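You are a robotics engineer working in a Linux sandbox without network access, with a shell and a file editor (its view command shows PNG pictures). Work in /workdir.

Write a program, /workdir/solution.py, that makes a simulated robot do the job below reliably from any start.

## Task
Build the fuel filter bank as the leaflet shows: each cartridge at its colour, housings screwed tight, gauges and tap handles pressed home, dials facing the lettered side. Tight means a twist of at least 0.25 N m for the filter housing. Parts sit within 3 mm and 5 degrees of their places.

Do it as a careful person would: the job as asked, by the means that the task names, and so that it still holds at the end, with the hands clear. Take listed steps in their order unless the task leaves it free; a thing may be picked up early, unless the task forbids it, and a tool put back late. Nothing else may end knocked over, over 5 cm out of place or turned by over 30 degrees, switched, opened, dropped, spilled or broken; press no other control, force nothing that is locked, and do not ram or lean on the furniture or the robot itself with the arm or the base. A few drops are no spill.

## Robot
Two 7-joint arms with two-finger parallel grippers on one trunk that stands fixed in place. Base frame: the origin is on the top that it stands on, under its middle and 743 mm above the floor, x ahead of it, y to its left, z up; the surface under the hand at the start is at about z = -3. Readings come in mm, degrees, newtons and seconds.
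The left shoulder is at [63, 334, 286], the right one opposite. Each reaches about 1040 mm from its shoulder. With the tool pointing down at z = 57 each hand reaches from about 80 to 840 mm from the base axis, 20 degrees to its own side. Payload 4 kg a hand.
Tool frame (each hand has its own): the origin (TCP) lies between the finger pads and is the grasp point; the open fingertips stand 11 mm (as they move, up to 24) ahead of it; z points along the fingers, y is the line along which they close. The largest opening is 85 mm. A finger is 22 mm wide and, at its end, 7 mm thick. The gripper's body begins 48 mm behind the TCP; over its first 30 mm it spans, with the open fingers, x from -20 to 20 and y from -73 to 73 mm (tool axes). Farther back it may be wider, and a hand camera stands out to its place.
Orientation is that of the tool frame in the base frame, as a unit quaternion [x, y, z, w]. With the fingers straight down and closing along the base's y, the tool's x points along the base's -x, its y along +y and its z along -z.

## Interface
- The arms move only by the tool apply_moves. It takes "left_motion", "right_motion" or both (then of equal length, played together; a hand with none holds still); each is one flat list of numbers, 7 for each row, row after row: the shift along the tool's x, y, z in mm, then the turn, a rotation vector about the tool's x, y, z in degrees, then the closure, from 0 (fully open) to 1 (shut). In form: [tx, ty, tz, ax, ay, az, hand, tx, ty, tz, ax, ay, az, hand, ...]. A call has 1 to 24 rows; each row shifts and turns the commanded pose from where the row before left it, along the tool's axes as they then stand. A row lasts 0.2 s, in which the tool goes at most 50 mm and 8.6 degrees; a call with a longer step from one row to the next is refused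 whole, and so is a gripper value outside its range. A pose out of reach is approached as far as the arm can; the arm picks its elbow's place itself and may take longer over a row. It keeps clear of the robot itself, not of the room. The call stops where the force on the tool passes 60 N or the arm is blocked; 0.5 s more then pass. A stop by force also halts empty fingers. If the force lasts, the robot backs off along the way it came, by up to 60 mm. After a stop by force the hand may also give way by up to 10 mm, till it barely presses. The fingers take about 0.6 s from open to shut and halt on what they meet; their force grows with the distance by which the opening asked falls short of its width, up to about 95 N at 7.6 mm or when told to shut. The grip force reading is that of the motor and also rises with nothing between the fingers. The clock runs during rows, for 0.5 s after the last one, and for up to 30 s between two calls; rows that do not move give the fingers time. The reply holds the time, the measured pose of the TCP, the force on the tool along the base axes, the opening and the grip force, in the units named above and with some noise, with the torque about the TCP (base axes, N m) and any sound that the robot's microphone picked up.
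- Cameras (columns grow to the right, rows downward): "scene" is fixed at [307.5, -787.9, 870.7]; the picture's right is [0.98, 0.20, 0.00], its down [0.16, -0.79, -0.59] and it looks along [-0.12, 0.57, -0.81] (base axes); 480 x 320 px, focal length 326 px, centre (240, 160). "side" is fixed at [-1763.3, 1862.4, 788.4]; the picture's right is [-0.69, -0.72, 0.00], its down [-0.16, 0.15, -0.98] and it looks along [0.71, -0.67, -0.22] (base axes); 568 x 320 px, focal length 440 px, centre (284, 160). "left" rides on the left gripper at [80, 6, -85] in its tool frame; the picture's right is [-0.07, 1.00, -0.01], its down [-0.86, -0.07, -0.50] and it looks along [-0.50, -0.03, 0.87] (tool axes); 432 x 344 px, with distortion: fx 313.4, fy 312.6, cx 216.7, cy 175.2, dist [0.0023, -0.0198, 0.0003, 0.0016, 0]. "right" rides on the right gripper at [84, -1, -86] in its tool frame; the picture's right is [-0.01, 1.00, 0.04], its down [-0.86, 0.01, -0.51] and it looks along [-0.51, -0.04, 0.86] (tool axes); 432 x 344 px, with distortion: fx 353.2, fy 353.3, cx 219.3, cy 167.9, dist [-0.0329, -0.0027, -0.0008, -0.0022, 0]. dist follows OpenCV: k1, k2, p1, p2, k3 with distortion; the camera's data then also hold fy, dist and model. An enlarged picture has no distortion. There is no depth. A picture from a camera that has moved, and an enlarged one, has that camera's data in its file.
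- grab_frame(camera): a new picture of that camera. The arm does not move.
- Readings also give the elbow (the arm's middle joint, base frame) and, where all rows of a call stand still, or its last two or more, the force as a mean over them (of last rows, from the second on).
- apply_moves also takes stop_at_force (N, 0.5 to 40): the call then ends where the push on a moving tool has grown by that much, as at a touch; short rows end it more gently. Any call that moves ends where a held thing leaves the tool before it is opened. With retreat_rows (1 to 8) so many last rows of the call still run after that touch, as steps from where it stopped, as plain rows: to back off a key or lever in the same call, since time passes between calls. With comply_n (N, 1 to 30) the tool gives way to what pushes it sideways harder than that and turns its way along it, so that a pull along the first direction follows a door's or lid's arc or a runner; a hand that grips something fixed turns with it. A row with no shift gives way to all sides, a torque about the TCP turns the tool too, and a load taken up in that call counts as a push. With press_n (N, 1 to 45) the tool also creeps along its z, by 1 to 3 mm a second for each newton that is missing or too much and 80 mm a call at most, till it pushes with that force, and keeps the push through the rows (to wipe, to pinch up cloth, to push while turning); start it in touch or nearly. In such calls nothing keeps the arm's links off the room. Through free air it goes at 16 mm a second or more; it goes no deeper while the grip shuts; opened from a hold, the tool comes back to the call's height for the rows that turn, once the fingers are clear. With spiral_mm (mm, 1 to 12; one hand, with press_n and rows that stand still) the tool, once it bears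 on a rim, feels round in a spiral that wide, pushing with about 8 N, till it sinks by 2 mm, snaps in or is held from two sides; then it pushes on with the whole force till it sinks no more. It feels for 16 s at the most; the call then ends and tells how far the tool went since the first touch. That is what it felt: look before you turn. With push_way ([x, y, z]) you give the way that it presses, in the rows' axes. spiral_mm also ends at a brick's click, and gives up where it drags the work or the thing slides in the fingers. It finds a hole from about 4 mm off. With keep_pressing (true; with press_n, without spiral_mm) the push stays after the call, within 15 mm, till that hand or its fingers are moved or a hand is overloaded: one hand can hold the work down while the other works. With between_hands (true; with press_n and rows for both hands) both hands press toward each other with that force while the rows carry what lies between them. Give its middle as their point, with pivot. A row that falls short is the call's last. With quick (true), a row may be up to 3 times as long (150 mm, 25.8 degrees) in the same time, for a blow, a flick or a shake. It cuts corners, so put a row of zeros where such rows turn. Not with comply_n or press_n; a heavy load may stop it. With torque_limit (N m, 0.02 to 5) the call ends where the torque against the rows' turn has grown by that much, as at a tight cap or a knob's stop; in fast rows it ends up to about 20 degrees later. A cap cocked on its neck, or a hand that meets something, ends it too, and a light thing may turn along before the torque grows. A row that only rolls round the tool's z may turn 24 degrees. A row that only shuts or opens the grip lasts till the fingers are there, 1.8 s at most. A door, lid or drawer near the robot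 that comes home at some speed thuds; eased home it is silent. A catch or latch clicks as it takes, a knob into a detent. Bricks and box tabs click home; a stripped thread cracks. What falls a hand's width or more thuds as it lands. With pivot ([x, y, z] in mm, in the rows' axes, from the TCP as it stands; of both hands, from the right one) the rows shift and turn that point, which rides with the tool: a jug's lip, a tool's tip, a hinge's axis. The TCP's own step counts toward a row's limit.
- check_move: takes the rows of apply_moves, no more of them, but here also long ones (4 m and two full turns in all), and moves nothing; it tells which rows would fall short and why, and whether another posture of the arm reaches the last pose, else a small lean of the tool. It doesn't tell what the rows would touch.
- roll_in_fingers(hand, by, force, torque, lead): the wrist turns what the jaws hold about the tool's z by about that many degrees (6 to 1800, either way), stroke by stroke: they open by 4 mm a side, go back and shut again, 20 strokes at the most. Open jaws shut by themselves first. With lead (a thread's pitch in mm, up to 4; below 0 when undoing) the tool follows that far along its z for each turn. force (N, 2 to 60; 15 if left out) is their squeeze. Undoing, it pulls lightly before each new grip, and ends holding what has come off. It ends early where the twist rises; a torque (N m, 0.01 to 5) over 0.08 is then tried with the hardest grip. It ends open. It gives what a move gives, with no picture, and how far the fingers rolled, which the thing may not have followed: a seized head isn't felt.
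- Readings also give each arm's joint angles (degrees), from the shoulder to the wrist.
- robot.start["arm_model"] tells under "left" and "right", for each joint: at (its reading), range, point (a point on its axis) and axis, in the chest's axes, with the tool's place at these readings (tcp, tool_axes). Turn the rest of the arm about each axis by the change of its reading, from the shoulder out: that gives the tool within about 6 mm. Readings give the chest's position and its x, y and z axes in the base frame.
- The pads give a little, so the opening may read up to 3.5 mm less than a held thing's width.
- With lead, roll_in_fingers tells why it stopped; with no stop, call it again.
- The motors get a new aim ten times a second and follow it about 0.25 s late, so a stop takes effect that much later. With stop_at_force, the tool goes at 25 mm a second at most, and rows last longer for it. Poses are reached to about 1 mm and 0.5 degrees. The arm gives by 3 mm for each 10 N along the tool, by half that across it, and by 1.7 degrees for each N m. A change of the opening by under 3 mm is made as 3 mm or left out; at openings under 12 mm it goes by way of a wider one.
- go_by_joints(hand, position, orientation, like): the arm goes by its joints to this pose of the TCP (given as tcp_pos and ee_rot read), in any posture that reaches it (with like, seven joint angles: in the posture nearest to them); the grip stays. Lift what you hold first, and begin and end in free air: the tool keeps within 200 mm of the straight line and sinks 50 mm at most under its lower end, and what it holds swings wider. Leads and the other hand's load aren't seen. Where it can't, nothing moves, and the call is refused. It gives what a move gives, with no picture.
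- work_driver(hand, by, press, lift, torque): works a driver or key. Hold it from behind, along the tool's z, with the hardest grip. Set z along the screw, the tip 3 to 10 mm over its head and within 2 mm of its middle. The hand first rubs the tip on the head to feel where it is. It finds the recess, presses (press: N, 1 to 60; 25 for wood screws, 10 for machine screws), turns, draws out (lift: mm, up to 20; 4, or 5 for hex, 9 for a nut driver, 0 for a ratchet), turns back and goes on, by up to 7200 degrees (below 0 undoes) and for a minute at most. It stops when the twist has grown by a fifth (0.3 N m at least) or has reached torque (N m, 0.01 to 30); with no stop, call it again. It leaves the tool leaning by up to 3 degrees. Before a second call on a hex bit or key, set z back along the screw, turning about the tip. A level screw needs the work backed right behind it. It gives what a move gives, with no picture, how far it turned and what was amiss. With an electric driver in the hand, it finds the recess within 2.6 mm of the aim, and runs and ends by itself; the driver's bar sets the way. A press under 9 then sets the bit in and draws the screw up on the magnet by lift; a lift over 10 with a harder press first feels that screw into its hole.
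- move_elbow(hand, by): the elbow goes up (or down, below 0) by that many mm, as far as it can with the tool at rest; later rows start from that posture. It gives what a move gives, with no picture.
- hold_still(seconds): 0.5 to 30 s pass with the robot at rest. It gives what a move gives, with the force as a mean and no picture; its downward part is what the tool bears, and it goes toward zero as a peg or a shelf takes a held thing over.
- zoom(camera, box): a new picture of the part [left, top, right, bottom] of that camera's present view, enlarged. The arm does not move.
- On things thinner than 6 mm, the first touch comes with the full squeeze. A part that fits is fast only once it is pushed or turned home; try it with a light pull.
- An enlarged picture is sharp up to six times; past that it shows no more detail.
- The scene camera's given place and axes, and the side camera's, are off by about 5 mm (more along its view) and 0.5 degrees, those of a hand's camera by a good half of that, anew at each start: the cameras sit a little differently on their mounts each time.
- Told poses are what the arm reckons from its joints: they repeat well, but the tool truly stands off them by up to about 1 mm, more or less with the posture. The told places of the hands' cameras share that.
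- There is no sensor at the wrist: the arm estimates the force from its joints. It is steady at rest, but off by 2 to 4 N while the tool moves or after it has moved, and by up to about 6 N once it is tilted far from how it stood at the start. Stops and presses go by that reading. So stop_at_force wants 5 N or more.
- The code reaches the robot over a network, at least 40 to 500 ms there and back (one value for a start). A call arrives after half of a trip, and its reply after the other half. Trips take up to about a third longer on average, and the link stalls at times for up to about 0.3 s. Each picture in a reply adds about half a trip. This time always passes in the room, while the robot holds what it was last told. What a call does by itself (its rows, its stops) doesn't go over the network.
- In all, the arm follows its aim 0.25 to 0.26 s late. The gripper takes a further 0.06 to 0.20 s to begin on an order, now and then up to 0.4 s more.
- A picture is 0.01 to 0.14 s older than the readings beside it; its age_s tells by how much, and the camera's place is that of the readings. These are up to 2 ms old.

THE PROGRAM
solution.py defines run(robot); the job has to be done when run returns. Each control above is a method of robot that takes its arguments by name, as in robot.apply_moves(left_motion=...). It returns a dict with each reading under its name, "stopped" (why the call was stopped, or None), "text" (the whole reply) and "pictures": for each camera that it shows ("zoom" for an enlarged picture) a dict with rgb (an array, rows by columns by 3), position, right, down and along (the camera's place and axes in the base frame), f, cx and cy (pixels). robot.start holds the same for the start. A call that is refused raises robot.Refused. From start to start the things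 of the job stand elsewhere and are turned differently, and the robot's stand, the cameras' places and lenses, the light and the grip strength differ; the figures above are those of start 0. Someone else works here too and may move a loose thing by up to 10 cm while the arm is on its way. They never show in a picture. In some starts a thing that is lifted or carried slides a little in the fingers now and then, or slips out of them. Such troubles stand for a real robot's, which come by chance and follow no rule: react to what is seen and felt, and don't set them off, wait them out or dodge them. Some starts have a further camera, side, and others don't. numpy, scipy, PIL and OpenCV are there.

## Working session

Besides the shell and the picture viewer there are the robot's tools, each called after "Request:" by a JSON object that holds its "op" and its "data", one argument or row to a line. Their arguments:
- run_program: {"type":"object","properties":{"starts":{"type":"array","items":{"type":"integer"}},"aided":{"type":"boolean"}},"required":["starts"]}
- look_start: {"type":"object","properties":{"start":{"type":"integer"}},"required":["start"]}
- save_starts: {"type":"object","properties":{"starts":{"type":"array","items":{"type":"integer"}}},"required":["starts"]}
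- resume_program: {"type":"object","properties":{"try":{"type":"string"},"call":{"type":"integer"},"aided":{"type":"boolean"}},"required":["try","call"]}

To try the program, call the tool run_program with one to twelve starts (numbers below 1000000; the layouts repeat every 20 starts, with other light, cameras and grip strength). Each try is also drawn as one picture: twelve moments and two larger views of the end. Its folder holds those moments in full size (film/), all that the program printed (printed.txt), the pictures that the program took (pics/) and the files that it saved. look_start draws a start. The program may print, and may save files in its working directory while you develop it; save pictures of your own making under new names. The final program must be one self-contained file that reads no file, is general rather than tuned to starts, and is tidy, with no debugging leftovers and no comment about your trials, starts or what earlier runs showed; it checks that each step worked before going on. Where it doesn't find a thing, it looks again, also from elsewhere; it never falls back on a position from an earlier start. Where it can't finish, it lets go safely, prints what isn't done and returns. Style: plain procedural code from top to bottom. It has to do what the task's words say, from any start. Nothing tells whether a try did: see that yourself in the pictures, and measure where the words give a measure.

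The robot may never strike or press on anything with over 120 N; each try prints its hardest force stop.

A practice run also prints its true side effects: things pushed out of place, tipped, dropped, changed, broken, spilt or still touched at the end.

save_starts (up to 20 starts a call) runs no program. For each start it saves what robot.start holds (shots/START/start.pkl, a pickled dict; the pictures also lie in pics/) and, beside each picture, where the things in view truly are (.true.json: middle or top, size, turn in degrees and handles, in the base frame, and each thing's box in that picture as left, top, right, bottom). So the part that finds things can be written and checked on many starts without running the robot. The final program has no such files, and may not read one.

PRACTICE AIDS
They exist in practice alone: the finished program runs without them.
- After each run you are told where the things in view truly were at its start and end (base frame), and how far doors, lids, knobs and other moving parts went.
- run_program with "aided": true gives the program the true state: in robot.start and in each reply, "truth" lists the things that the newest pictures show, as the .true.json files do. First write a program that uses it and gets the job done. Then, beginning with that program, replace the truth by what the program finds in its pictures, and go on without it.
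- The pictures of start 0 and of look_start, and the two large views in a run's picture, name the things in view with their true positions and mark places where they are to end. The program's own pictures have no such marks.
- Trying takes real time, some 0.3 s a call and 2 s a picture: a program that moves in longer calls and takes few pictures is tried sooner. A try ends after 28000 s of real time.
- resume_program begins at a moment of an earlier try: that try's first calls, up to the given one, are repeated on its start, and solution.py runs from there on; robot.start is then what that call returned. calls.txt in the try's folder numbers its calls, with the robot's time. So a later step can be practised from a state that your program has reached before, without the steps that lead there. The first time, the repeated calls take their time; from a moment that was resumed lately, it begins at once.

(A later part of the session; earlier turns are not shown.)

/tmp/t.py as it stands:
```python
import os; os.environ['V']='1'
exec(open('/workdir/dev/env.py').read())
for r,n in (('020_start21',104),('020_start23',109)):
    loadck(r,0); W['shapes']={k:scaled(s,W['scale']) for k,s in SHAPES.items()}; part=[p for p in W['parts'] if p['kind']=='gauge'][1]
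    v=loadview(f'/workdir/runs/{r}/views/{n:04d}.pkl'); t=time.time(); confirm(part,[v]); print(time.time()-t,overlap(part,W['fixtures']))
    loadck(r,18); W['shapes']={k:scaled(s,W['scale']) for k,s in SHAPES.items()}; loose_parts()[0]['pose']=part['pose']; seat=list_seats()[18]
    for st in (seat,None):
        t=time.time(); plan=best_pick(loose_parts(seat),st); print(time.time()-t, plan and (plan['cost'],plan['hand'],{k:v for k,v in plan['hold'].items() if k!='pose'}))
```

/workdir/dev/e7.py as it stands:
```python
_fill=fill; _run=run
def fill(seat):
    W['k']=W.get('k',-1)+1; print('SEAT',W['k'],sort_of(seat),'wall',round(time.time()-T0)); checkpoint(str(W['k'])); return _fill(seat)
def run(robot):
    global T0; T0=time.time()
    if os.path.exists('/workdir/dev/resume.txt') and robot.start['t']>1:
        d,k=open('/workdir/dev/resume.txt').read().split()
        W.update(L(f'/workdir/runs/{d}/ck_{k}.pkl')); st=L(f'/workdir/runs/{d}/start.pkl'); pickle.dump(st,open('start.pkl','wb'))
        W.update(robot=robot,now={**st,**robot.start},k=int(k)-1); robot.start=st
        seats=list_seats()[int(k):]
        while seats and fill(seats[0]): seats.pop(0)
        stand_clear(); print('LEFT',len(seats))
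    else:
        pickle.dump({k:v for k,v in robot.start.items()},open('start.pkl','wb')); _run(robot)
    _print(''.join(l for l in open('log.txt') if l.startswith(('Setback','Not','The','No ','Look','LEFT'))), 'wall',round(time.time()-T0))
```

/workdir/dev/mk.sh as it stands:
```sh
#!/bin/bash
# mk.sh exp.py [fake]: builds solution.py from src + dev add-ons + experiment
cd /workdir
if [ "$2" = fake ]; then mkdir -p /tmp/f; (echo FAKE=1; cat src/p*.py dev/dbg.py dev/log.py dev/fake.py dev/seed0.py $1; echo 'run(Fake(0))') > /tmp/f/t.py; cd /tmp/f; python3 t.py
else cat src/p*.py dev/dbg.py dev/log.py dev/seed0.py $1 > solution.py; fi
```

```bash
cd /workdir && cat src/p6_hand.py src/p7_job.py; cat dev/log.py dev/seed0.py
```

```text
# ---------------------------------------------------------------- picking up, handing over, putting down

# How much narrower than a part the fingers are told to be, which sets the force of the grip.
SQUEEZE = {"ring": 3, "tube": 3, "cartridge": 2.5, "plug": 4, "housing": 4, "handle": 8, "gauge": 8}


def held_pose(hand):
    return tool(hand) @ W["held"][hand]["in_hand"]


def present_hold(part):
    return dict(part["hold"], pose=inv(part["in_hand"]))


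def measure_in_hand(hand, also=np.zeros((0, 3))):
    """Measures how the held part sits in the fingers. Returns the view, which also shows the further points."""
    part = W["held"][hand]
    pause()
    require(is_holding(hand), f"the {part['kind']} slipped out")
    view = look(hand, np.vstack([corners_of(shape_of(part, held_pose(hand))), also]), 16)
    pads = (0, 0, tip_reach(opening(hand)) - 6)
    term = (W["shapes"][part["kind"]], view,
            lambda values: tool_in_camera(hand) @ nudge(part["in_hand"], values, pads),
            placed(view["fingers"], tool_in_camera(hand)))
    droop = 8 if part["kind"] == "ring" else 1
    values, (share,) = fit([term], (1.5, 0.4, 2, droop, 3, 1), (16, 12) + FINE)
    first = share
    to_beat = share + 0.15
    for tilt, ahead, aside in itertools.product((0, 12, -12, 25, -25), (0, 5, 11, -5), (0, 6, -6)):
        if to_beat < 0.85:
            guess = (0, 0, 0, 2 * ahead, tilt, 0) if part["kind"] == "ring" else (aside, 0, ahead, 0, tilt, 0)
            slid, (slid_share,) = fit([term], (5, 0.4, 6, droop, 12, 1), (16, 12) + FINE, guess)
            if slid_share > to_beat:
                values, share, to_beat = slid, slid_share, slid_share + 0.04
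    note("in hand", [term], values, [first, share])
    require(share > 0.45, f"the {part['kind']} is not clearly seen in the fingers")
    part["in_hand"] = nudge(part["in_hand"], values, pads)
    return view


def take(hand, part, hold):
    """Closes in on a part from where the hand waits and grips it. Backs off again if that fails."""
    waiting, goal = W["aim"][hand], part["pose"] @ hold["pose"]
    if not (feel_to(hand, goal @ shift(z=-30)) or feel_to(hand, goal)):
        settle(hand, goal)
    if apart(tool(hand), goal) < 2.5:
        if part["kind"] == "ring":
            feel_to(hand, W["aim"][hand] @ shift(z=3.5), 1)
            glide(hand, sunk(hand, 0.4))
            log("ring depth", np.round(tool(hand)[:3, 3] - goal[:3, 3], 1))
        set_opening(hand, hold["width"] - SQUEEZE[part["kind"]])
        if is_holding(hand) and opening(hand) < hold["width"] + 3.5:
            part.update(hold=hold, in_hand=inv(tool(hand)) @ part["pose"])
            part["in_hand"][1, 3] = inv(hold["pose"])[1, 3]
            W["held"] = {hand: part, OTHER[hand]: None}
            return
        set_opening(hand, hold["open"])
    glide_freely(hand, waiting, 15)
    raise Setback(f"the {hand} hand missed the {part['kind']}")


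def let_go(hand, hold):
    """Opens the fingers and draws the hand back."""
    W["held"][hand] = None
    set_opening(hand, min(hold["open"], hold["width"] + 12))
    glide_freely(hand, tool(hand) @ shift(z=-APPROACH), 15)


def wait_at(hand, angles, hold, then=()):
    """Takes an empty hand to where it waits before a hold, and opens it for that hold."""
    set_opening(hand, min(opening(hand), hold["open"] - 8))
    require(travel(hand, angles, then), f"the {hand} arm has no clear way")
    set_opening(hand, hold["open"])
    pause()


def pick_up(plan, wary):
    """Picks a part up, after checking that it still lies there; if wary, that its neighbours do too."""
    part, hand, hold = plan["part"], plan["hand"], plan["hold"]
    part["pose"] = plan["pose"]
    part["tried"].append(part["pose"] @ hold["pose"])
    wait_at(hand, plan["angles"], hold, part["tried"][-1:])
    views = [prepare(look(hand), W["leaflet"]), look(hand, corners_of(shape_of(part)))]
    gone = [part] if not confirm(part, views) else vanished(views[:wary], but=part)
    for lost in gone:
        forget(lost)
    require(not gone, "a part is no longer where it was")
    require(hand_clearance(part["pose"] @ hold["pose"], hold, beside(part)) > -0.5, "a part lies otherwise than it seemed")
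    take(hand, part, hold)
    glide_freely(hand, shift(z=LIFT) @ W["aim"][hand], 15)
    measure_in_hand(hand)


def hand_over(giver):
    """Lets the other hand take the held part by its top."""
    part, taker = W["held"][giver], OTHER[giver]
    for _ in range(3):
        hold = present_hold(part)
        plan = handover_plan(giver, part, hold)
        require(plan and travel(giver, plan["angles"][giver]), "the hands cannot meet")
        wait_at(taker, plan["angles"][taker], plan["hold"])
        measure_in_hand(giver)
        if apart(hold["pose"], inv(part["in_hand"])) < 3:
            break
    part["pose"] = held_pose(giver)
    pose, share = refine(part, [look(taker, corners_of(shape_of(part)))], (1, 1, 1, 1, 1, 1), (16, 12) + FINE)
    log("handover", round(share, 2), np.round(pose[:3, 3] - part["pose"][:3, 3], 1))
    if share > 0.5:
        part["pose"] = pose
    take(taker, part, plan["hold"])
    let_go(giver, hold)
    measure_in_hand(taker)


def free_places(hand):
    """Joint angles from which the held part can be lowered onto free bench; between the hands comes first."""
    part, solids = W["held"][hand], obstacles()
    rests = [poses[0] for poses, _ in resting_poses(part["kind"], rare=True)]
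    rest = min(rests, key=lambda pose: slant(pose @ inv(part["in_hand"])))
    spots = grid(range(150, 520, 25), W["bank"][1, 3] + np.arange(-500, 501, 25), W["bench"])
    spots = [spot for spot in spots if clearance(spot[None], solids, 75) >= 75]
    for spot in sorted(spots, key=lambda spot: norm(spot[:2] - (380, W["bank"][1, 3] / 3)))[:40]:
        for spin in (0, 45, -45, 90, -90, 135, -135, 180):
            pose = turn(z=spin) @ rest
            corners = corners_of(shape_of(part, pose))
            goal = shift(*spot - (*corners[:, :2].mean(0), corners[:, 2].min())) @ pose @ inv(part["in_hand"])
            if slant(goal) < 55 and hand_clearance(goal, part["hold"], solids) > 5:
                angles = posture_for(hand, [shift(z=APPROACH) @ goal, goal])
                if angles is not None:
                    yield angles


def put_down(hand):
    """Lowers the held part till it touches, on free bench if there is a way to some, and lets it go."""
    part = W["held"][hand]
    for angles in itertools.islice(free_places(hand), 4):
        if travel(hand, angles):
            break
    height = corners_of(shape_of(part, held_pose(hand)))[:, 2].min() - W["bench"]
    feel_to(hand, shift(z=-height - 2) @ W["aim"][hand])
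    part.update(pose=held_pose(hand), tried=[])
    let_go(hand, part["hold"])


# ---------------------------------------------------------------- fitting a part

# The push, in N, that a part gets while it is still held, and how high above its seat it may then be.
FIRST_PUSH = {"plug": 45, "handle": 32, "gauge": 32}
ENTERED = {"ring": 3, "tube": 10, "cartridge": 20, "plug": 5, "housing": 8.6, "handle": 5, "gauge": 5}
PUSH_OPENING = {"ring": 42, "cartridge": 19}
TIGHT, PITCH = 0.5, 2.0


def bring_over_seat(hand):
    """Carries the held part to above its seat. Returns the tool's pose at which the part would sit in the seat."""
    part = W["held"][hand]
    for _ in range(3):
        hold = present_hold(part)
        plan = seat_plan(hand, part, hold)
        require(plan and travel(hand, plan["angles"], [plan["goal"] @ hold["pose"]]), "there is no way to the seat")
        view = measure_in_hand(hand, corners_of(shape_of(part, plan["goal"])))
        if apart(hold["pose"], inv(part["in_hand"])) < 3:
            break
    fitted = [other for other in W["parts"] if other["done"]]
    tubes = [p for p in fitted if p["kind"] == "tube" and norm((p["pose"] - plan["goal"])[:2, 3]) < 5]
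    marks = placed(scaled(BANK_EDGES, W["scale"]), W["bank"]) + [solid for p in fitted for solid in shape_of(p)]
    offset = np.zeros(3)
    for shape, screens, spread in [(marks, [], 0.7)] + [(shape_of(tube), beside(tube), 0.25) for tube in tubes]:
        term = (shape, view, lambda values: inv(eye_of(view)) @ shift(*offset + values),
                screens_in(view, placed(screens, shift(z=-1)) + shape_of(part, held_pose(hand))))
        values, (share,) = fit([term], (spread, spread, spread / 3), FINE)
        note("seat", [term], values, [share])
        offset = offset + values * (share > 0.4)
    return shift(*offset) @ plan["goal"] @ inv(part["in_hand"])


def lower(hand, goal, seat):
    """Moves down toward the goal, carefully through each mouth of the seat, till something stops the hand."""
    for mouth in seat["mouths"]:
        if feel_to(hand, shift(z=mouth + 3) @ goal):
            return
        settle(hand, shift(z=mouth + 3) @ goal)
        if feel_to(hand, shift(z=max(-9, seat["let_go"] - mouth - 3)) @ W["aim"][hand], 1.2):
            return
    if not seat["let_go"]:
        feel_to(hand, shift(z=-1) @ goal, 3)


def insert(hand):
    """Sets the held part into its seat and lets it go."""
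    part = W["held"][hand]
    kind, seat = part["kind"], part["seat"]
    for _ in range(3):
        goal = bring_over_seat(hand)

        def height():
            return tool(hand)[2, 3] - goal[2, 3] - seat["let_go"]

        lower(hand, goal, seat)
        log("lowered", kind, np.round(tool(hand)[:3, 3] - goal[:3, 3], 1))
        pause()
        if is_holding(hand) and kind != "ring" and height() < seat["mouths"][-1] + 2:
            if height() > seat["mouths"][-1] - (2.5 if kind in ("plug", "housing") else 5) * W["scale"]:
                press(hand, 12, spiral_mm=3)
            if kind in FIRST_PUSH or height() > ENTERED[kind] * W["scale"]:
                press(hand, FIRST_PUSH.get(kind, 6))
            log("pushed", kind, np.round(tool(hand)[:3, 3] - goal[:3, 3], 1))
        if height() < ENTERED[kind] * W["scale"] or not is_holding(hand):
            leave_on_seat(part)
            return let_go(hand, part["hold"])
        glide_freely(hand, shift(z=seat["mouths"][0] + WAITING) @ goal, 15)
        measure_in_hand(hand)
    raise Setback(f"the {kind} does not go into its seat")


def leave_on_seat(part):
    part.update(pose=part["seat"]["pose"], done=True)
    part["seat"]["part"] = part


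def find_on_seat(part, view):
    """The pose in which a view shows the part on its seat, or a little above it; or None."""
    starts, tilt = [shift(z=up) for up in (0, 6)], 1
    if part["kind"] == "ring":
        starts, tilt = starts + [shift(z=7) @ turn(x, y) for x in (-8, 8) for y in (-8, 8)] + [shift(z=11)], 5
    results = [refine(part, [view], (0.7, 0.7, 3, tilt, tilt, 2), (12,) + FINE, part["pose"] @ start) for start in starts]
    pose, share = max(results, key=lambda result: result[1])
    note_part("on seat", part, view, pose, share)
    log("on seat", part["kind"], np.round(pose[:3, 3] - part["pose"][:3, 3], 1), np.round(turn_of(inv(part["pose"]) @ pose), 1), round(share, 2))
    return pose if share > 0.5 and norm((pose - part["pose"])[:2, 3]) < 3 else None


def check_seat(part):
    """Where the part is seen on its seat, from where the nearest hand stands or else from two sides; or None."""
    corners = corners_of(shape_of(part))
    hand = min(HANDS, key=lambda hand: norm(tool(hand)[:3, 3] - middle_of(part)))
    pause()
    pose = find_on_seat(part, look(hand, corners, 15))
    for bearings in ((180, 135, 225), (0, 45, 315, 90, 270)):
        if pose is None:
            for view in view_of(middle_of(part), 320, points=corners, leans=(22, 12), bearings=bearings):
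                pose = find_on_seat(part, view)
    return pose


def come_over(part, hold):
    """Brings a hand over a part that is on its seat. Returns the hand, and its pose for the hold on the seated part."""
    plans = [(plan["cost"], hand, plan) for hand in HANDS if (plan := seat_plan(hand, part, hold))]
    require(plans, f"no hand reaches the top of the {part['kind']}")
    _, hand, plan = min(plans, key=lambda item: item[0] + 0.1 * norm(tool(item[1])[:3, 3] - middle_of(part)))
    wait_at(hand, plan["angles"], hold, [plan["goal"] @ hold["pose"]])
    return hand, plan["goal"] @ hold["pose"]


def push_down(part, newtons, turns=None):
    """Pushes on a part's top with the fingertips. Returns how far above its seat the part is then felt to be."""
    width = PUSH_OPENING.get(part["kind"], 0) * W["scale"]
    hold = {"pose": shift(z=height_of(part["kind"]) + tip_reach(width)) @ turn(y=180), "width": width, "open": width,
            "tilt": 0, "turns": (0, 180) if part["kind"] in SEAT_TURNS else turns}
    hand, goal = come_over(part, hold)
    if not feel_to(hand, shift(z=18 if width else 10) @ goal):
        feel_to(hand, shift(z=-6) @ goal, 2)
    log("touched", part["kind"], np.round(tool(hand)[:3, 3] - goal[:3, 3], 1))
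    if newtons > 8 and tool(hand)[2, 3] > goal[2, 3] - 3:
        press(hand, min(newtons, 45))
        if newtons > 45:
            glide(hand, shift(z=0.3 * (45 - newtons)) @ W["aim"][hand], 0.5)
    height = tool(hand)[2, 3] - goal[2, 3]
    log("felt", part["kind"], np.round(tool(hand)[:3, 3] - goal[:3, 3], 1))
    if width:
        glide(hand, tool(hand))
        set_opening(hand, width + 14)
    glide_freely(hand, shift(z=height + APPROACH) @ goal, 15)
    return height


def screw_down(part, undo_first):
    """Turns a housing that sits on its thread. Tells whether the twist rose to the tight torque."""
    hold = top_holds("housing", 12)[0]
    hand, goal = come_over(part, hold)
    require(not feel_to(hand, shift(z=50) @ goal), "something is in the way above the housing")
    pause()
    pose = find_on_seat(part, look(hand, corners_of(shape_of(part)), 15))
    goal = shift(*((0, 0) if pose is None else (pose - part["pose"])[:2, 3]), 6.5) @ goal
    require(not feel_to(hand, goal), "the fingers do not pass the housing")
    settle(hand, goal)
    if undo_first:
        roll(hand, by=-540, force=40, torque=0.9, lead=-PITCH)
    set_opening(hand, hold["width"] - SQUEEZE["housing"])
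    press(hand, 8)
    for _ in range(4):
        stopped = roll(hand, by=1440, force=20, torque=TIGHT, lead=PITCH)
        if stopped:
            break
    let_go(hand, hold)
    return "torque asked for" in (stopped or "")


def secure(part):
    """Checks that a part is on its seat, and presses or screws it home."""
    kind = part["kind"]
    pose = check_seat(part)
    for spin in (0, 90, 45) if kind in ("ring", "tube", "cartridge") else ():
        if pose is None or pose[2, 3] > part["pose"][2, 3] + 2:
            if pose is not None:
                spin = heading(pose[:3, 2] @ part["pose"][:3, :3]) + 90
            push_down(part, 10, [spin + more for more in (0, 20, -20, 180, 160, 200)] if kind == "ring" else None)
            pose = check_seat(part)
    if pose is None:
        part["seat"]["part"] = None
        forget(part)
        raise Setback(f"the {kind} is not on its seat")
    if kind == "housing":
        home = any(screw_down(part, undo_first) and push_down(part, 8) < 2 for undo_first in (False, True))
    elif kind in FIRST_PUSH:
        home = push_down(part, 45) < 1.2 or push_down(part, 54) < 2
    else:
        home = pose[2, 3] < part["pose"][2, 3] + 3
    require(home, f"the {kind} is not home")


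# ---------------------------------------------------------------- the job

def list_seats():
    """The seats in the leaflet's order. Mouths are the heights above the seat at which the part's foot enters something."""
    scale, top = W["scale"], BOSS_HEIGHT + 65.5

    def seat(kind, at, height, mouths, colour=None):
        return {"kind": kind, "colour": colour, "part": None, "mouths": [(mouth - height) * scale for mouth in mouths],
                "let_go": mouths[0] * scale - 5 if kind == "ring" else 0.0,
                "pose": W["bank"] @ shift(*at[:2, 3] * scale, height * scale)}

    return ([seat("ring", at, 0, [33]) for at in STATIONS]
            + [seat("tube", at, BOSS_HEIGHT, [33]) for at in STATIONS]
            + [seat("cartridge", at, BOSS_HEIGHT, [top], colour) for at, colour in zip(STATIONS, W["labels"])]
            + [seat("plug", at, top - 11.2, [top]) for at in STATIONS]
            + [seat("housing", at, 3.6, [top + 4, BOSS_HEIGHT]) for at in STATIONS]
            + [seat("handle", at, TAP_HEIGHT, [22.8], colour) for at, colour in zip(TAPS, ("red", "green"))]
            + [seat("gauge", at, 2.0, [SOCKET_HEIGHT]) for at in SOCKETS])


def free_hands():
    """Puts down what a hand still holds, and notes where a part has slipped out."""
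    for hand in HANDS:
        part = W["held"][hand]
        if part:
            pause()
            if is_holding(hand):
                put_down(hand)
                continue
            part["pose"] = held_pose(hand)
            W["held"][hand] = None
            if part["seat"] and norm((part["pose"] - part["seat"]["pose"])[:2, 3]) < 8:
                leave_on_seat(part)
            else:
                forget(part)


def best_pick(parts, seat):
    for part in parts:
        part["seat"] = seat
    return min(filter(None, map(pick_plan, parts)), key=lambda plan: plan["cost"], default=None)


def rearrange(wanted):
    """Moves a wanted part, or else the nearest part that crowds one, to free bench."""
    def nearness(part):
        return min(norm(middle_of(part) - middle_of(other)) for other in wanted)

    for part in sorted(loose_parts(), key=nearness):
        plan = nearness(part) < 150 and best_pick([part], None)
        if plan:
            pick_up(plan, wary=False)
            return put_down(plan["hand"])


def fill(seat):
    """Fits a part to a seat, trying anew after a setback. Tells whether it did."""
    for attempt in range(8):
        try:
            free_hands()
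            if not seat["part"]:
                if W["lost_at"] or not loose_parts(seat):
                    search()
                if not loose_parts(seat):
                    print(f"No {seat['kind']} is to be found.")
                    return False
                plan = best_pick(loose_parts(seat), seat)
                if not plan:
                    rearrange(loose_parts(seat))
                    continue
                log("PLAN", sort_of(seat), plan["hand"], round(plan["cost"]), np.round(middle_of(plan["part"])), {k: round(v, 1) for k, v in plan["hold"].items() if k != "pose"})
                pick_up(plan, wary=attempt < 2)
                if not plan["hold"]["top"]:
                    hand_over(plan["hand"])
                insert(plan["hand"] if plan["hold"]["top"] else OTHER[plan["hand"]])
            secure(seat["part"])
            return True
        except Setback as trouble:
            print(f"Setback with a {seat['kind']}: {trouble}.")
    return False


def stand_clear():
    """Frees the hands and draws both arms back from the work."""
    try:
        free_hands()
        for hand in HANDS:
            any(travel(hand, parked) for parked in parkings(hand, (0, 30, -30)))
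    except Setback as trouble:
        print(f"The hands could not be drawn back: {trouble}.")


def begin(robot):
    W.update(robot=robot, now=robot.start, bench=-3.0, scale=1.0, shapes=SHAPES, parts=[], lost_at=[], fixtures=[],
             held=dict.fromkeys(HANDS), closure=dict.fromkeys(HANDS, 1.0), grey={},
             lens_error=dict.fromkeys(HANDS, np.eye(4)), mounts={hand: [] for hand in HANDS})
    W["aim"] = {hand: tool(hand) for hand in HANDS}


def run(robot):
    begin(robot)
    try:
        survey()
    except Setback as trouble:
        print(f"Nothing is fitted: {trouble}.")
        return
    seats = list_seats()
    while seats and fill(seats[0]):
        seats.pop(0)
    stand_clear()
    names = [" ".join(filter(None, sort_of(seat)[::-1])) for seat in seats]
    print(f"Not done: {', '.join(names)}." if seats else "The filter bank is built.")
# ---- dev logging
if not globals().get('FAKE'):
    _logf=open('log.txt','w'); _print=print
    def print(*a,**k): _print(*a,file=_logf,flush=True)
_call=call; W['n']=0
def call(control,**a):
    t=time.time()
    try: r=_call(control,**a)
    except Exception as e:
        print('   REFUSED',control,e,np.round(a.get('like',0)),np.round(a.get('position',0))); raise
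    W['n']+=1
    if control not in('zoom','grab_frame','check_move'):
        h=a.get('hand') or ('left' if 'left_motion' in a else 'right' if 'right_motion' in a else W.get('lasth','left')); W['lasth']=h
        ex=' | '.join(l for l in r['text'].split('\n') if not l.startswith(('t:','left_','right_','chest','left joints','right joints')))
        o={k:v for k,v in a.items() if k not in('left_motion','right_motion','hand','position','orientation','like')}
        print(f"   #{W['n']} t{r['t']} {control[:5]} {h[0]} {o or ''} p{r[h+'_tcp_pos']} F{r[h+'_ft_force']} M{r[h+'_ft_torque']} w{r[h+'_gripper_width']} g{r[h+'_grasp_force']}",('STOP '+r['stopped']) if r['stopped'] else '',ex,flush=True)
    return r
_look=look
def look(hand,*a,**k):
    v=_look(hand,*a,**k); v['n']=W['n']
    os.makedirs('views',exist_ok=True)
    pickle.dump({**{k:x for k,x in v.items() if k!='slopes'},'tool':tool(hand),'opening':opening(hand)},open(f"views/{W['n']:04d}.pkl",'wb'))
    return v
def note(what,terms,values,shares):
    print('  FIT',what,np.round(values,2),np.round(shares,2))
    os.makedirs('fits',exist_ok=True); W['nf']=W.get('nf',0)+1
    s,v,wh,sc=terms[-1]
    Image.fromarray(draw(v,[(s,wh(values),sc)],1,f"{W['n']} {what} {shares[-1]:.2f}")).save(f"fits/{W['n']:04d}_{W['nf']%1000:03d}_{what.replace(' ','')}.png")
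def note_part(what,part,v,pose,share):
    os.makedirs('fits',exist_ok=True)
    pickle.dump((part,pose),open(f"views/{v['n']:04d}.part",'wb'))
    Image.fromarray(draw(v,[(W['shapes'][part['kind']],inv(eye_of(v))@pose,screens_in(v,beside(part)))],1,f"     {what} {share:.2f}")).save(f"fits/{W['n']:04d}_{what.replace(' ','')}.png")
def checkpoint(name):
    pickle.dump({**{k:v for k,v in W.items() if k not in('robot','now')},'now0':{k:v for k,v in W['now'].items() if k!='pictures'}},open(f'ck_{name}.pkl','wb')); print('CHECKPOINT',name,'call',W['n'])
def truth(kind=''):
    r=call('grab_frame',camera='scene')
    for t in r.get('truth',[]):
        if kind in t['name']: print('  TRUE',t['name'],t['centre'],apply(inv(W['bank']),t['centre']),t['yaw'],t['tilt'],t['foot_top_z'])
def log(*a): print('  LOG',*a)
def seed0(robot):
    st=L('/workdir/shots/0/start.pkl')
    W.update(robot=robot,now=robot.start,bench=-2.6,held={h:None for h in HANDS},closure={h:0. for h in HANDS},lens_error=L('/workdir/dev/lens0.pkl'),shapes=SHAPES,scale=1.,labels=['yellow','red','blue'])
    robot.start={**st,**robot.start,'pictures':st['pictures']}
    W['aim']={h:tool(h) for h in HANDS}
    R='/workdir/runs/006_start0/'
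    W['mounts']={h:[inv(make_view(h,p)['told'])@toolpose(p['r'],h) for p in [L(R+f'{h}{k}_f.pkl') for k in range(5)]] for h in HANDS}
    W['bank']=shift(270.5,-37.5,31)@turn(z=-85)@shift(4.09,.91,.2)@turn(z=.15)
    W['fixtures']=placed(BANK,W['bank'])+placed(TRAY,shift(289,-401,6.7)@turn(z=-89.5))+placed(LEAFLET,shift(530,-50,-2.6)@turn(z=-84))
    P=[]
    def add(k,pose,c=None): P.append(dict(kind=k,colour=c,pose=pose,done=False,tried=[]))
    Z=-2.6
    for x,y in[(206,-330),(207,-399),(202,-475)]: add('ring',shift(x,y,14.5))
    for x,y in[(360,-326),(395,-404),(371,-479)]: add('tube',shift(x,y,6.7))
    for x,y,c in[(388,305,'yellow'),(301,187,'red'),(429,239,'blue')]: add('cartridge',shift(x,y,Z),c)
    for x,y in[(220,-141),(475,-514),(360,-161)]: add('plug',shift(x,y,Z))
    for x,y,a in[(410,153,-70),(556,261,138)]:
        d=turn(z=a)[:3,0]; add('housing',frame(np.array([x,y,21])+49.3*d,-d,UP))
    add('housing',shift(308,428,Z))
    add('handle',frame([360.4,249.4,4.8],[-8,10.8,0],[12.1,9.2,0]),'green')
    add('gauge',frame([304.6,-297.2,16.2],[.035,-1,0],[-1,0,0]))
    W['parts']=P
```

```bash
cd /workdir && rm -f dev/resume.txt && bash dev/mk.sh dev/e7.py && python3 -c "import ast;ast.parse(open('solution.py').read())" && tail -5 solution.py && df -h /workdir | tail -1
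```

```text
        while seats and fill(seats[0]): seats.pop(0)
        stand_clear(); print('LEFT',len(seats))
    else:
        pickle.dump({k:v for k,v in robot.start.items()},open('start.pkl','wb')); _run(robot)
    _print(''.join(l for l in open('log.txt') if l.startswith(('Setback','Not','The','No ','Look','LEFT'))), 'wall',round(time.time()-T0))
/dev/vda        252G  3.3G   78G   4% /
```

Request:
{"op": "run_program", "data": {
  "starts": [21,23,25,26,27,28,29,30,31,32]
}}

```text
start 21: the program ran to its end; ended at 838 s after 346 calls; force stops 0; side effects: none; picture: runs/022_start21/film.png
truly, at the start (base frame, mm): seal ring middle [242.0, -398.0, 13.0], turned 76.0 degrees; core tube middle [443.0, -434.0, 37.0], turned 154.0 degrees; coarse cartridge middle [329.0, 93.0, 28.0], turned 85.0 degrees; end plug middle [334.0, -298.0, 7.0], turned 51.0 degrees; seal ring middle [230.0, -468.0, 13.0], turned 68.0 degrees; core tube middle [414.0, -506.0, 37.0], turned -110.0 degrees; medium cartridge middle [441.0, 55.0, 28.0], turned -146.0 degrees; end plug middle [429.0, -295.0, 7.0], turned 63.0 degrees; seal ring middle [221.0, -542.0, 13.0], turned 91.0 degrees; core tube middle [378.0, -584.0, 37.0], turned -15.0 degrees; fine cartridge middle [304.0, 251.0, 28.0], turned 145.0 degrees; end plug middle [160.0, -310.0, 7.0], turned -164.0 degrees; filter housing middle [433.0, 386.0, 18.0], turned 169.0 degrees; filter housing middle [513.0, 198.0, 18.0], turned -37.0 degrees; filter housing middle [440.0, -44.0, 18.0], turned 85.0 degrees; pressure gauge middle [458.0, -479.0, 9.0], turned -16.0 degrees
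truly, at the end (base frame, mm): seal ring middle [288.0, -117.0, 31.0], turned 60.0 degrees; core tube middle [296.0, -37.0, 78.0], turned 179.0 degrees; coarse cartridge middle [329.0, 93.0, 28.0], turned 85.0 degrees; end plug middle [425.0, -192.0, 7.0], turned 51.0 degrees; seal ring middle [280.0, -196.0, 31.0], turned 169.0 degrees; core tube middle [288.0, -117.0, 78.0], turned -42.0 degrees; medium cartridge middle [441.0, 55.0, 28.0], turned -146.0 degrees; end plug middle [401.0, 158.0, 7.0], turned 65.0 degrees; seal ring middle [296.0, -37.0, 31.0], turned -47.0 degrees; core tube middle [370.0, -583.0, 37.0], turned -15.0 degrees; fine cartridge middle [304.0, 251.0, 28.0], turned 145.0 degrees; end plug middle [160.0, -310.0, 7.0], turned -164.0 degrees; filter housing middle [433.0, 386.0, 18.0], turned 169.0 degrees; filter housing middle [513.0, 198.0, 18.0], turned -37.0 degrees; filter housing middle [440.0, -44.0, 18.0], turned 85.0 degrees; pressure gauge middle [458.0, -479.0, 8.0], turned -17.0 degrees
Setback with a tube: a part is no longer where it was.
Setback with a tube: a part is no longer where it was.
Not done: tube, yellow cartridge, red cartridge, blue cartridge, plug, plug, plug, housing, housing, housing, red handle, green handle, gauge, gauge.
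 wall 1597

start 23: the simulator could not run this start; take another

start 25: the simulator could not run this start; take another

start 26: the simulator could not run this start; take another

start 27: the simulator could not run this start; take another

start 28: the program ran to its end; ended at 2387 s after 1014 calls; force stops 0; side effects: none; picture: runs/022_start28/film.png
truly, at the start (base frame, mm): seal ring middle [178.0, -240.0, 15.0], turned -74.0 degrees; core tube middle [344.0, -198.0, 40.0], turned -48.0 degrees; coarse cartridge middle [154.0, 498.0, 30.0], turned -96.0 degrees; end plug middle [458.0, -442.0, 9.0], turned -36.0 degrees; seal ring middle [200.0, -307.0, 15.0], turned -60.0 degrees; core tube middle [361.0, -259.0, 40.0], turned -143.0 degrees; medium cartridge middle [353.0, 344.0, 30.0], turned 176.0 degrees; end plug middle [283.0, -418.0, 9.0], turned 42.0 degrees; seal ring middle [223.0, -384.0, 15.0], turned -78.0 degrees; core tube middle [402.0, -330.0, 40.0], turned -4.0 degrees; fine cartridge middle [411.0, 218.0, 30.0], turned 94.0 degrees; end plug middle [446.0, -39.0, 9.0], turned -114.0 degrees; filter housing middle [467.0, 454.0, 48.0], turned -82.0 degrees; filter housing middle [489.0, 258.0, 20.0], turned 86.0 degrees; filter housing middle [394.0, 104.0, 20.0], turned 83.0 degrees; pressure gauge middle [513.0, -307.0, 5.0], turned 22.0 degrees
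truly, at the end (base frame, mm): seal ring middle [306.0, 148.0, 33.0], turned 40.0 degrees; core tube middle [306.0, 147.0, 82.0], turned 25.0 degrees; coarse cartridge middle [305.0, 148.0, 82.0], turned -155.0 degrees; end plug middle [301.0, 66.0, 118.0], turned 110.0 degrees; seal ring middle [300.0, 66.0, 33.0], turned -15.0 degrees; core tube middle [301.0, 66.0, 82.0], turned -113.0 degrees; medium cartridge middle [301.0, 66.0, 82.0], turned -166.0 degrees; end plug middle [296.0, -16.0, 118.0], turned 102.0 degrees; seal ring middle [296.0, -16.0, 33.0], turned -114.0 degrees; core tube middle [295.0, -15.0, 82.0], turned -2.0 degrees; fine cartridge middle [295.0, -15.0, 82.0], turned 33.0 degrees; end plug middle [306.0, 147.0, 118.0], turned -51.0 degrees; filter housing middle [306.0, 148.0, 88.0], turned 89.0 degrees; filter housing middle [300.0, 66.0, 88.0], turned 56.0 degrees; filter housing middle [295.0, -16.0, 88.0], turned 30.0 degrees; pressure gauge middle [335.0, 207.0, 67.0], turned -93.0 degrees
Setback with a tube: a part is no longer where it was.
The filter bank is built.
 wall 3245

start 29: the simulator could not run this start; take another

start 30: the simulator could not run this start; take another

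start 31: the simulator could not run this start; take another

start 32: the program ran to its end; ended at 3401 s after 1471 calls; force stops 0; side effects: none; picture: runs/022_start32/film.png
truly, at the start (base frame, mm): seal ring middle [300.0, -302.0, 19.0], turned -103.0 degrees; core tube middle [494.0, -316.0, 42.0], turned -72.0 degrees; coarse cartridge middle [343.0, 211.0, 33.0], turned -43.0 degrees; end plug middle [191.0, -212.0, 12.0], turned -22.0 degrees; seal ring middle [297.0, -378.0, 19.0], turned 76.0 degrees; core tube middle [479.0, -377.0, 42.0], turned 139.0 degrees; medium cartridge middle [250.0, 341.0, 33.0], turned 99.0 degrees; end plug middle [187.0, -306.0, 12.0], turned -52.0 degrees; seal ring middle [286.0, -446.0, 19.0], turned 72.0 degrees; core tube middle [454.0, -448.0, 42.0], turned -144.0 degrees; fine cartridge middle [360.0, 274.0, 33.0], turned 154.0 degrees; end plug middle [467.0, -246.0, 12.0], turned -102.0 degrees; filter housing middle [521.0, 397.0, 24.0], turned -51.0 degrees; filter housing middle [450.0, 251.0, 24.0], turned -138.0 degrees; filter housing middle [379.0, 114.0, 24.0], turned -117.0 degrees; pressure gauge middle [425.0, -284.0, 19.0], turned -64.0 degrees
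truly, at the end (base frame, mm): seal ring middle [294.0, -153.0, 36.0], turned -127.0 degrees; core tube middle [280.0, 3.0, 82.0], turned 4.0 degrees; coarse cartridge middle [281.0, 3.0, 82.0], turned 3.0 degrees; end plug middle [281.0, 2.0, 117.0], turned 34.0 degrees; seal ring middle [280.0, 3.0, 36.0], turned 109.0 degrees; core tube middle [287.0, -74.0, 82.0], turned -166.0 degrees; medium cartridge middle [287.0, -74.0, 82.0], turned 52.0 degrees; end plug middle [288.0, -74.0, 117.0], turned -98.0 degrees; seal ring middle [287.0, -75.0, 36.0], turned 83.0 degrees; core tube middle [294.0, -152.0, 82.0], turned -123.0 degrees; fine cartridge middle [294.0, -153.0, 82.0], turned -156.0 degrees; end plug middle [295.0, -152.0, 117.0], turned 143.0 degrees; filter housing middle [294.0, -152.0, 88.0], turned 159.0 degrees; filter housing middle [280.0, 3.0, 88.0], turned 160.0 degrees; filter housing middle [287.0, -75.0, 88.0], turned 159.0 degrees; pressure gauge middle [300.0, 63.0, 68.0], turned -84.0 degrees
Setback with a plug: the plug is not on its seat.
Setback with a plug: the plug does not go into its seat.
Setback with a plug: the plug does not go into its seat.
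Setback with a plug: the plug does not go into its seat.
Setback with a plug: a part is no longer where it was.
The filter bank is built.
 wall 4128
```

```bash
cd /workdir; free -m; ls -d runs/022*; for d in runs/022*; do echo $d $(ls $d | tr '\n' ' ' | cut -c1-200); tail -n 2 $d/log.txt | cut -c1-200; done; dmesg 2>/dev/null | tail -20
```

```text
               total        used        free      shared  buff/cache   available
Mem:            3984         374        3230          13         607        3610
Swap:              0           0           0
runs/022_start21
runs/022_start23
runs/022_start25
runs/022_start26
runs/022_start27
runs/022_start28
runs/022_start29
runs/022_start30
runs/022_start31
runs/022_start32
runs/022_start21 calls.txt ck_0.pkl ck_1.pkl ck_2.pkl ck_3.pkl ck_4.pkl ck_5.pkl film film.png fits log.txt pics printed.txt solution.py start.pkl views
   #346 t838.3 go_by r  p[256.0, -328.7, 400.1] F[0.3, -0.3, -2.0] M[-0.01, 0.03, -0.01] w27.2 g0.0  
Not done: tube, yellow cartridge, red cartridge, blue cartridge, plug, plug, plug, housing, housing, housing, red handle, green handle, gauge, gauge.
runs/022_start23 fits log.txt pics printed.txt solution.py start.pkl views
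  LOG tray [0.64 0.64 0.64 0.64 0.63 0.39] [array([ 329., -373.]), array([ 329., -373.]), array([ 329., -373.]), array([ 329., -373.]), array([ 329., -373.]), array([ 335., -371.])]
  LOG tray scale 0.9964851313797726 [ 328.89 -373.4     2.19] -77.80877277061784
runs/022_start25 log.txt pics printed.txt solution.py start.pkl views
   #68 t157.7 go_by l  p[187.4, 479.3, 400.1] F[1.5, 1.3, -0.8] M[-0.18, 0.11, -0.29] w85.3 g0.0  
   #69 t166.0 go_by r  p[367.9, -294.2, 316.2] F[-0.8, -1.9, -1.1] M[0.12, -0.11, 0.18] w85.3 g0.1  
runs/022_start26 fits log.txt pics printed.txt solution.py start.pkl views
  LOG tray [0.51 0.51 0.51 0.5  0.23 0.23] [array([219., -71.]), array([220., -70.]), array([220., -71.]), array([219., -71.]), array([203., -82.]), array([203., -82.])]
  LOG tray scale 1.0538273323233533 [219.47 -70.59   4.47] -58.840224393129404
runs/022_start27 fits log.txt pics printed.txt solution.py start.pkl views
   #75 t171.4 hold_ r {'seconds': 0.5} p[269.8, 0.3, 274.0] F[-0.1, -1.2, 1.0] M[0.26, 0.21, 0.13] w85.1 g0.1  
  FIT calibrate [ 1.41 -1.23  0.79 -0.01 -0.01 -0.01 -0.   -1.8  -2.26  0.42  0.41 -0.2  -0.24 -1.44  7.15  2.2   0.25  0.07  0.11] [0.71 0.75 0.89 0.89 0.86 0.96 0.96 0.98 0.91 0.84 0.74 0.95 0.95 0.
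runs/022_start28 calls.txt ck_0.pkl ck_1.pkl ck_10.pkl ck_11.pkl ck_12.pkl ck_13.pkl ck_14.pkl ck_15.pkl ck_16.pkl ck_17.pkl ck_18.pkl ck_2.pkl ck_3.pkl ck_4.pkl ck_5.pkl ck_6.pkl ck_7.pkl ck_8.pkl ck_9.pkl film film.
   #1012 t2386.6 go_by r  p[256.5, -328.6, 400.0] F[-0.2, -3.5, -0.6] M[0.46, -0.33, 0.18] w54.0 g0.1  
The filter bank is built.
runs/022_start29 log.txt pics printed.txt solution.py start.pkl views
   #68 t125.7 go_by l  p[338.1, 332.8, 332.1] F[0.2, 0.3, 0.8] M[0.09, 0.01, -0.13] w85.3 g0.1  
   #69 t129.2 go_by l  p[187.1, 479.8, 400.5] F[1.1, 1.5, 1.9] M[-0.38, 0.25, -0.08] w85.3 g0.1  
runs/022_start30 log.txt pics printed.txt solution.py start.pkl views
   #62 t124.4 go_by l  p[151.2, 700.9, 325.3] F[0.9, 1.1, -2.0] M[-0.17, -0.14, -0.27] w85.1 g0.0  
   #63 t125.7 hold_ l {'seconds': 0.5} p[151.6, 701.1, 324.9] F[0.8, 0.6, -1.2] M[-0.1, -0.04, -0.28] w85.1 g0.1  
runs/022_start31 fits log.txt pics printed.txt solution.py start.pkl views
  LOG tray [0.65 0.65 0.65 0.65 0.29 0.43] [array([ 216., -683.]), array([ 216., -683.]), array([ 216., -683.]), array([ 216., -683.]), array([ 209., -685.]), array([ 215., -685.])]
  LOG tray scale 1.0572539389675453 [ 215.56 -682.72    3.05] -65.04588130624909
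runs/022_start32 calls.txt ck_0.pkl ck_1.pkl ck_10.pkl ck_11.pkl ck_12.pkl ck_13.pkl ck_14.pkl ck_15.pkl ck_16.pkl ck_17.pkl ck_18.pkl ck_2.pkl ck_3.pkl ck_4.pkl ck_5.pkl ck_6.pkl ck_7.pkl ck_8.pkl ck_9.pkl film film.
   #1470 t3400.6 go_by r  p[256.4, -328.6, 400.2] F[0.2, -1.8, 1.2] M[0.26, 0.09, 0.14] w27.6 g0.1  
The filter bank is built.
```

```bash
cd /workdir && cat dev/env.py dev/lg.sh; bash dev/lg.sh 022_start21 | grep -v "LOG still" | sed -n '/SEAT 3/,$p' | cut -c1-220
```

```text
import glob
for f in sorted(glob.glob('/workdir/src/p*.py'))+['/workdir/dev/dbg.py']: exec(compile(open(f).read(),f,'exec'))
def note(*a): pass
note_part=note
def loadview(f):
    v=L(f); tone = cv2.GaussianBlur(20 * np.sqrt(v['rgb'].astype(np.float32) + 10), (0, 0), 0.9)
    v['slopes']=[cv2.Sobel(tone, cv2.CV_32F, *d) / 8 for d in ((1, 0), (0, 1))]; v['size']=np.array(v['rgb'].shape[1::-1]); return v
class Rb: pass
def loadrun(r):
    d=glob.glob(f'/workdir/runs/{r}')[0]; robot=Rb(); robot.start=L(d+'/start.pkl'); W.clear()
    W.update(robot=robot,now=robot.start,bench=-3.,held={h:None for h in HANDS},closure={h:0. for h in HANDS},lens_error={h:np.eye(4) for h in HANDS},shapes=SHAPES,scale=1.,parts=[],fixtures=[])
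    V=[loadview(f) for f in sorted(glob.glob(d+'/views/*.pkl'))]
    W['mounts']={h:[inv(v['told'])@v['tool'] for v in V if v['hand']==h] for h in HANDS}
    return V
def log(*a): print('  LOG',*a) if os.environ.get('V') else None
def loadck(r,k):
    d=f'/workdir/runs/{r}'; robot=Rb(); robot.start=L(d+'/start.pkl'); W.clear(); W.update(L(f'{d}/ck_{k}.pkl')); W.update(robot=robot,now={**robot.start,**W.get('now0',{})})
#!/bin/bash
# lg.sh run [seat regex] : compact log without plain moves
sed -e 's/STOP stopped in row \([0-9]*\).*force on the tool changed.*/STOPF \1/' -e 's/ M\[[^]]*\]//' -e 's/np.float64//g; s/array//g; s/  */ /g' /workdir/runs/$1/log.txt | grep -v -P '^ #\d+ (?!.*(STOP |heard|roll_))' 
SEAT 3 ('tube', None) wall 1338
CHECKPOINT 3 call 213
 LOG PLAN ('tube', None) right 12 [ 443. -434. 39.] {'width': (17.8), 'open': (33.8), 'tilt': 0, 'spin': 195, 'top': 1}
 LOG confirm tube [ 443. -434. 39.] [0.38] [-3. -3.5 -0.3] [-0. -0. 0.]
Setback with a tube: a part is no longer where it was.
 LOG candidate ('tube', None) [ 439. -434. 37.] 0.87
 LOG candidate ('tube', None) [ 310. -291. 3.] 0.61
 LOG confirm tube [ 310. -291. 3.] [0.6, 0.64, 0.13, 0.54, 0.37, 0.41, 0.13, 0.24] [-0.4 1.8 -0. ] [-0. 0. -5.]
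 LOG PLAN ('tube', None) right 11 [ 439. -434. 37.] {'width': (17.8), 'open': (33.8), 'tilt': 0, 'spin': 180, 'top': 1}
 LOG confirm tube [ 439. -434. 37.] [0.9] [-0.3 0.1 -0.5] [-0. 0. -0.]
Setback with a tube: a part is no longer where it was.
 LOG candidate ('tube', None) [ 409. -505. 37.] 0.87
 LOG PLAN ('tube', None) right 11 [ 439. -434. 37.] {'width': (17.8), 'open': (33.8), 'tilt': 0, 'spin': 330, 'top': 1}
 LOG confirm tube [ 439. -434. 37.] [0.82] [-0.2 -0.2 -0.5] [-0. 0. -0.]
 FIT in hand [-0.64 -0.05 0.16 0.25 0.45 0.01] [0.86 0.86]
 FIT in hand [-0.07 -0.04 0.01 -0.04 -0.22 0.01] [0.92 0.92]
 FIT seat [ 0.2 -0.27 -0.06] [0.82]
 LOG lowered tube [ 0.4 0.2 -0.8]
 LOG pushed tube [ 0.4 0.1 -0.8]
 LOG on seat tube [-0. -0.2 -0.2] [ 0.5 -0.1 0. ] 0.85
SEAT 4 ('tube', None) wall 1460
CHECKPOINT 4 call 270
 LOG PLAN ('tube', None) right 10 [ 409. -505. 37.] {'width': (17.8), 'open': (33.8), 'tilt': 0, 'spin': 135, 'top': 1}
 LOG confirm tube [ 409. -505. 37.] [0.84] [-0.5 0.5 -0.7] [-0. -0. -0.]
 FIT in hand [-1.9 -0.02 0.92 -0.04 0.58 0.01] [0.86 0.86]
 FIT in hand [-0.04 -0.03 0.07 -0.11 -0.32 0.01] [0.89 0.89]
 FIT seat [-0.21 -0.12 -0.1 ] [0.82]
 LOG lowered tube [-0.4 0.1 -0.9]
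 LOG pushed tube [-0.3 0.3 -0.6]
 LOG on seat tube [ 0.2 -0.2 -0.5] [ 0.5 -0.1 -0. ] 0.92
SEAT 5 ('tube', None) wall 1517
CHECKPOINT 5 call 303
 LOG confirm plug [ 335. -298. 7.] [0.65, 0.43, 0.74, 0.48, 0.45, 0.54] [-0.5 -0.7 0.5] [-3. 1. 1.]
 FIT in hand [-0.02 -0.03 0.24 0.12 -2.42 -0.03] [0.81 0.81]
 LOG confirm plug [ 429. -295. 7.] [0.9, 0.8, 0.8, 0.8, 0.79, 0.8] [ 0.3 -0.1 -1. ] [-0. 0. -0.]
 FIT in hand [ 0.86 0.15 -1.3 -0.08 -0.1 -0. ] [0.79 0.79]
Not done: tube, yellow cartridge, red cartridge, blue cartridge, plug, plug, plug, housing, housing, housing, red handle, green handle, gauge, gauge.
```

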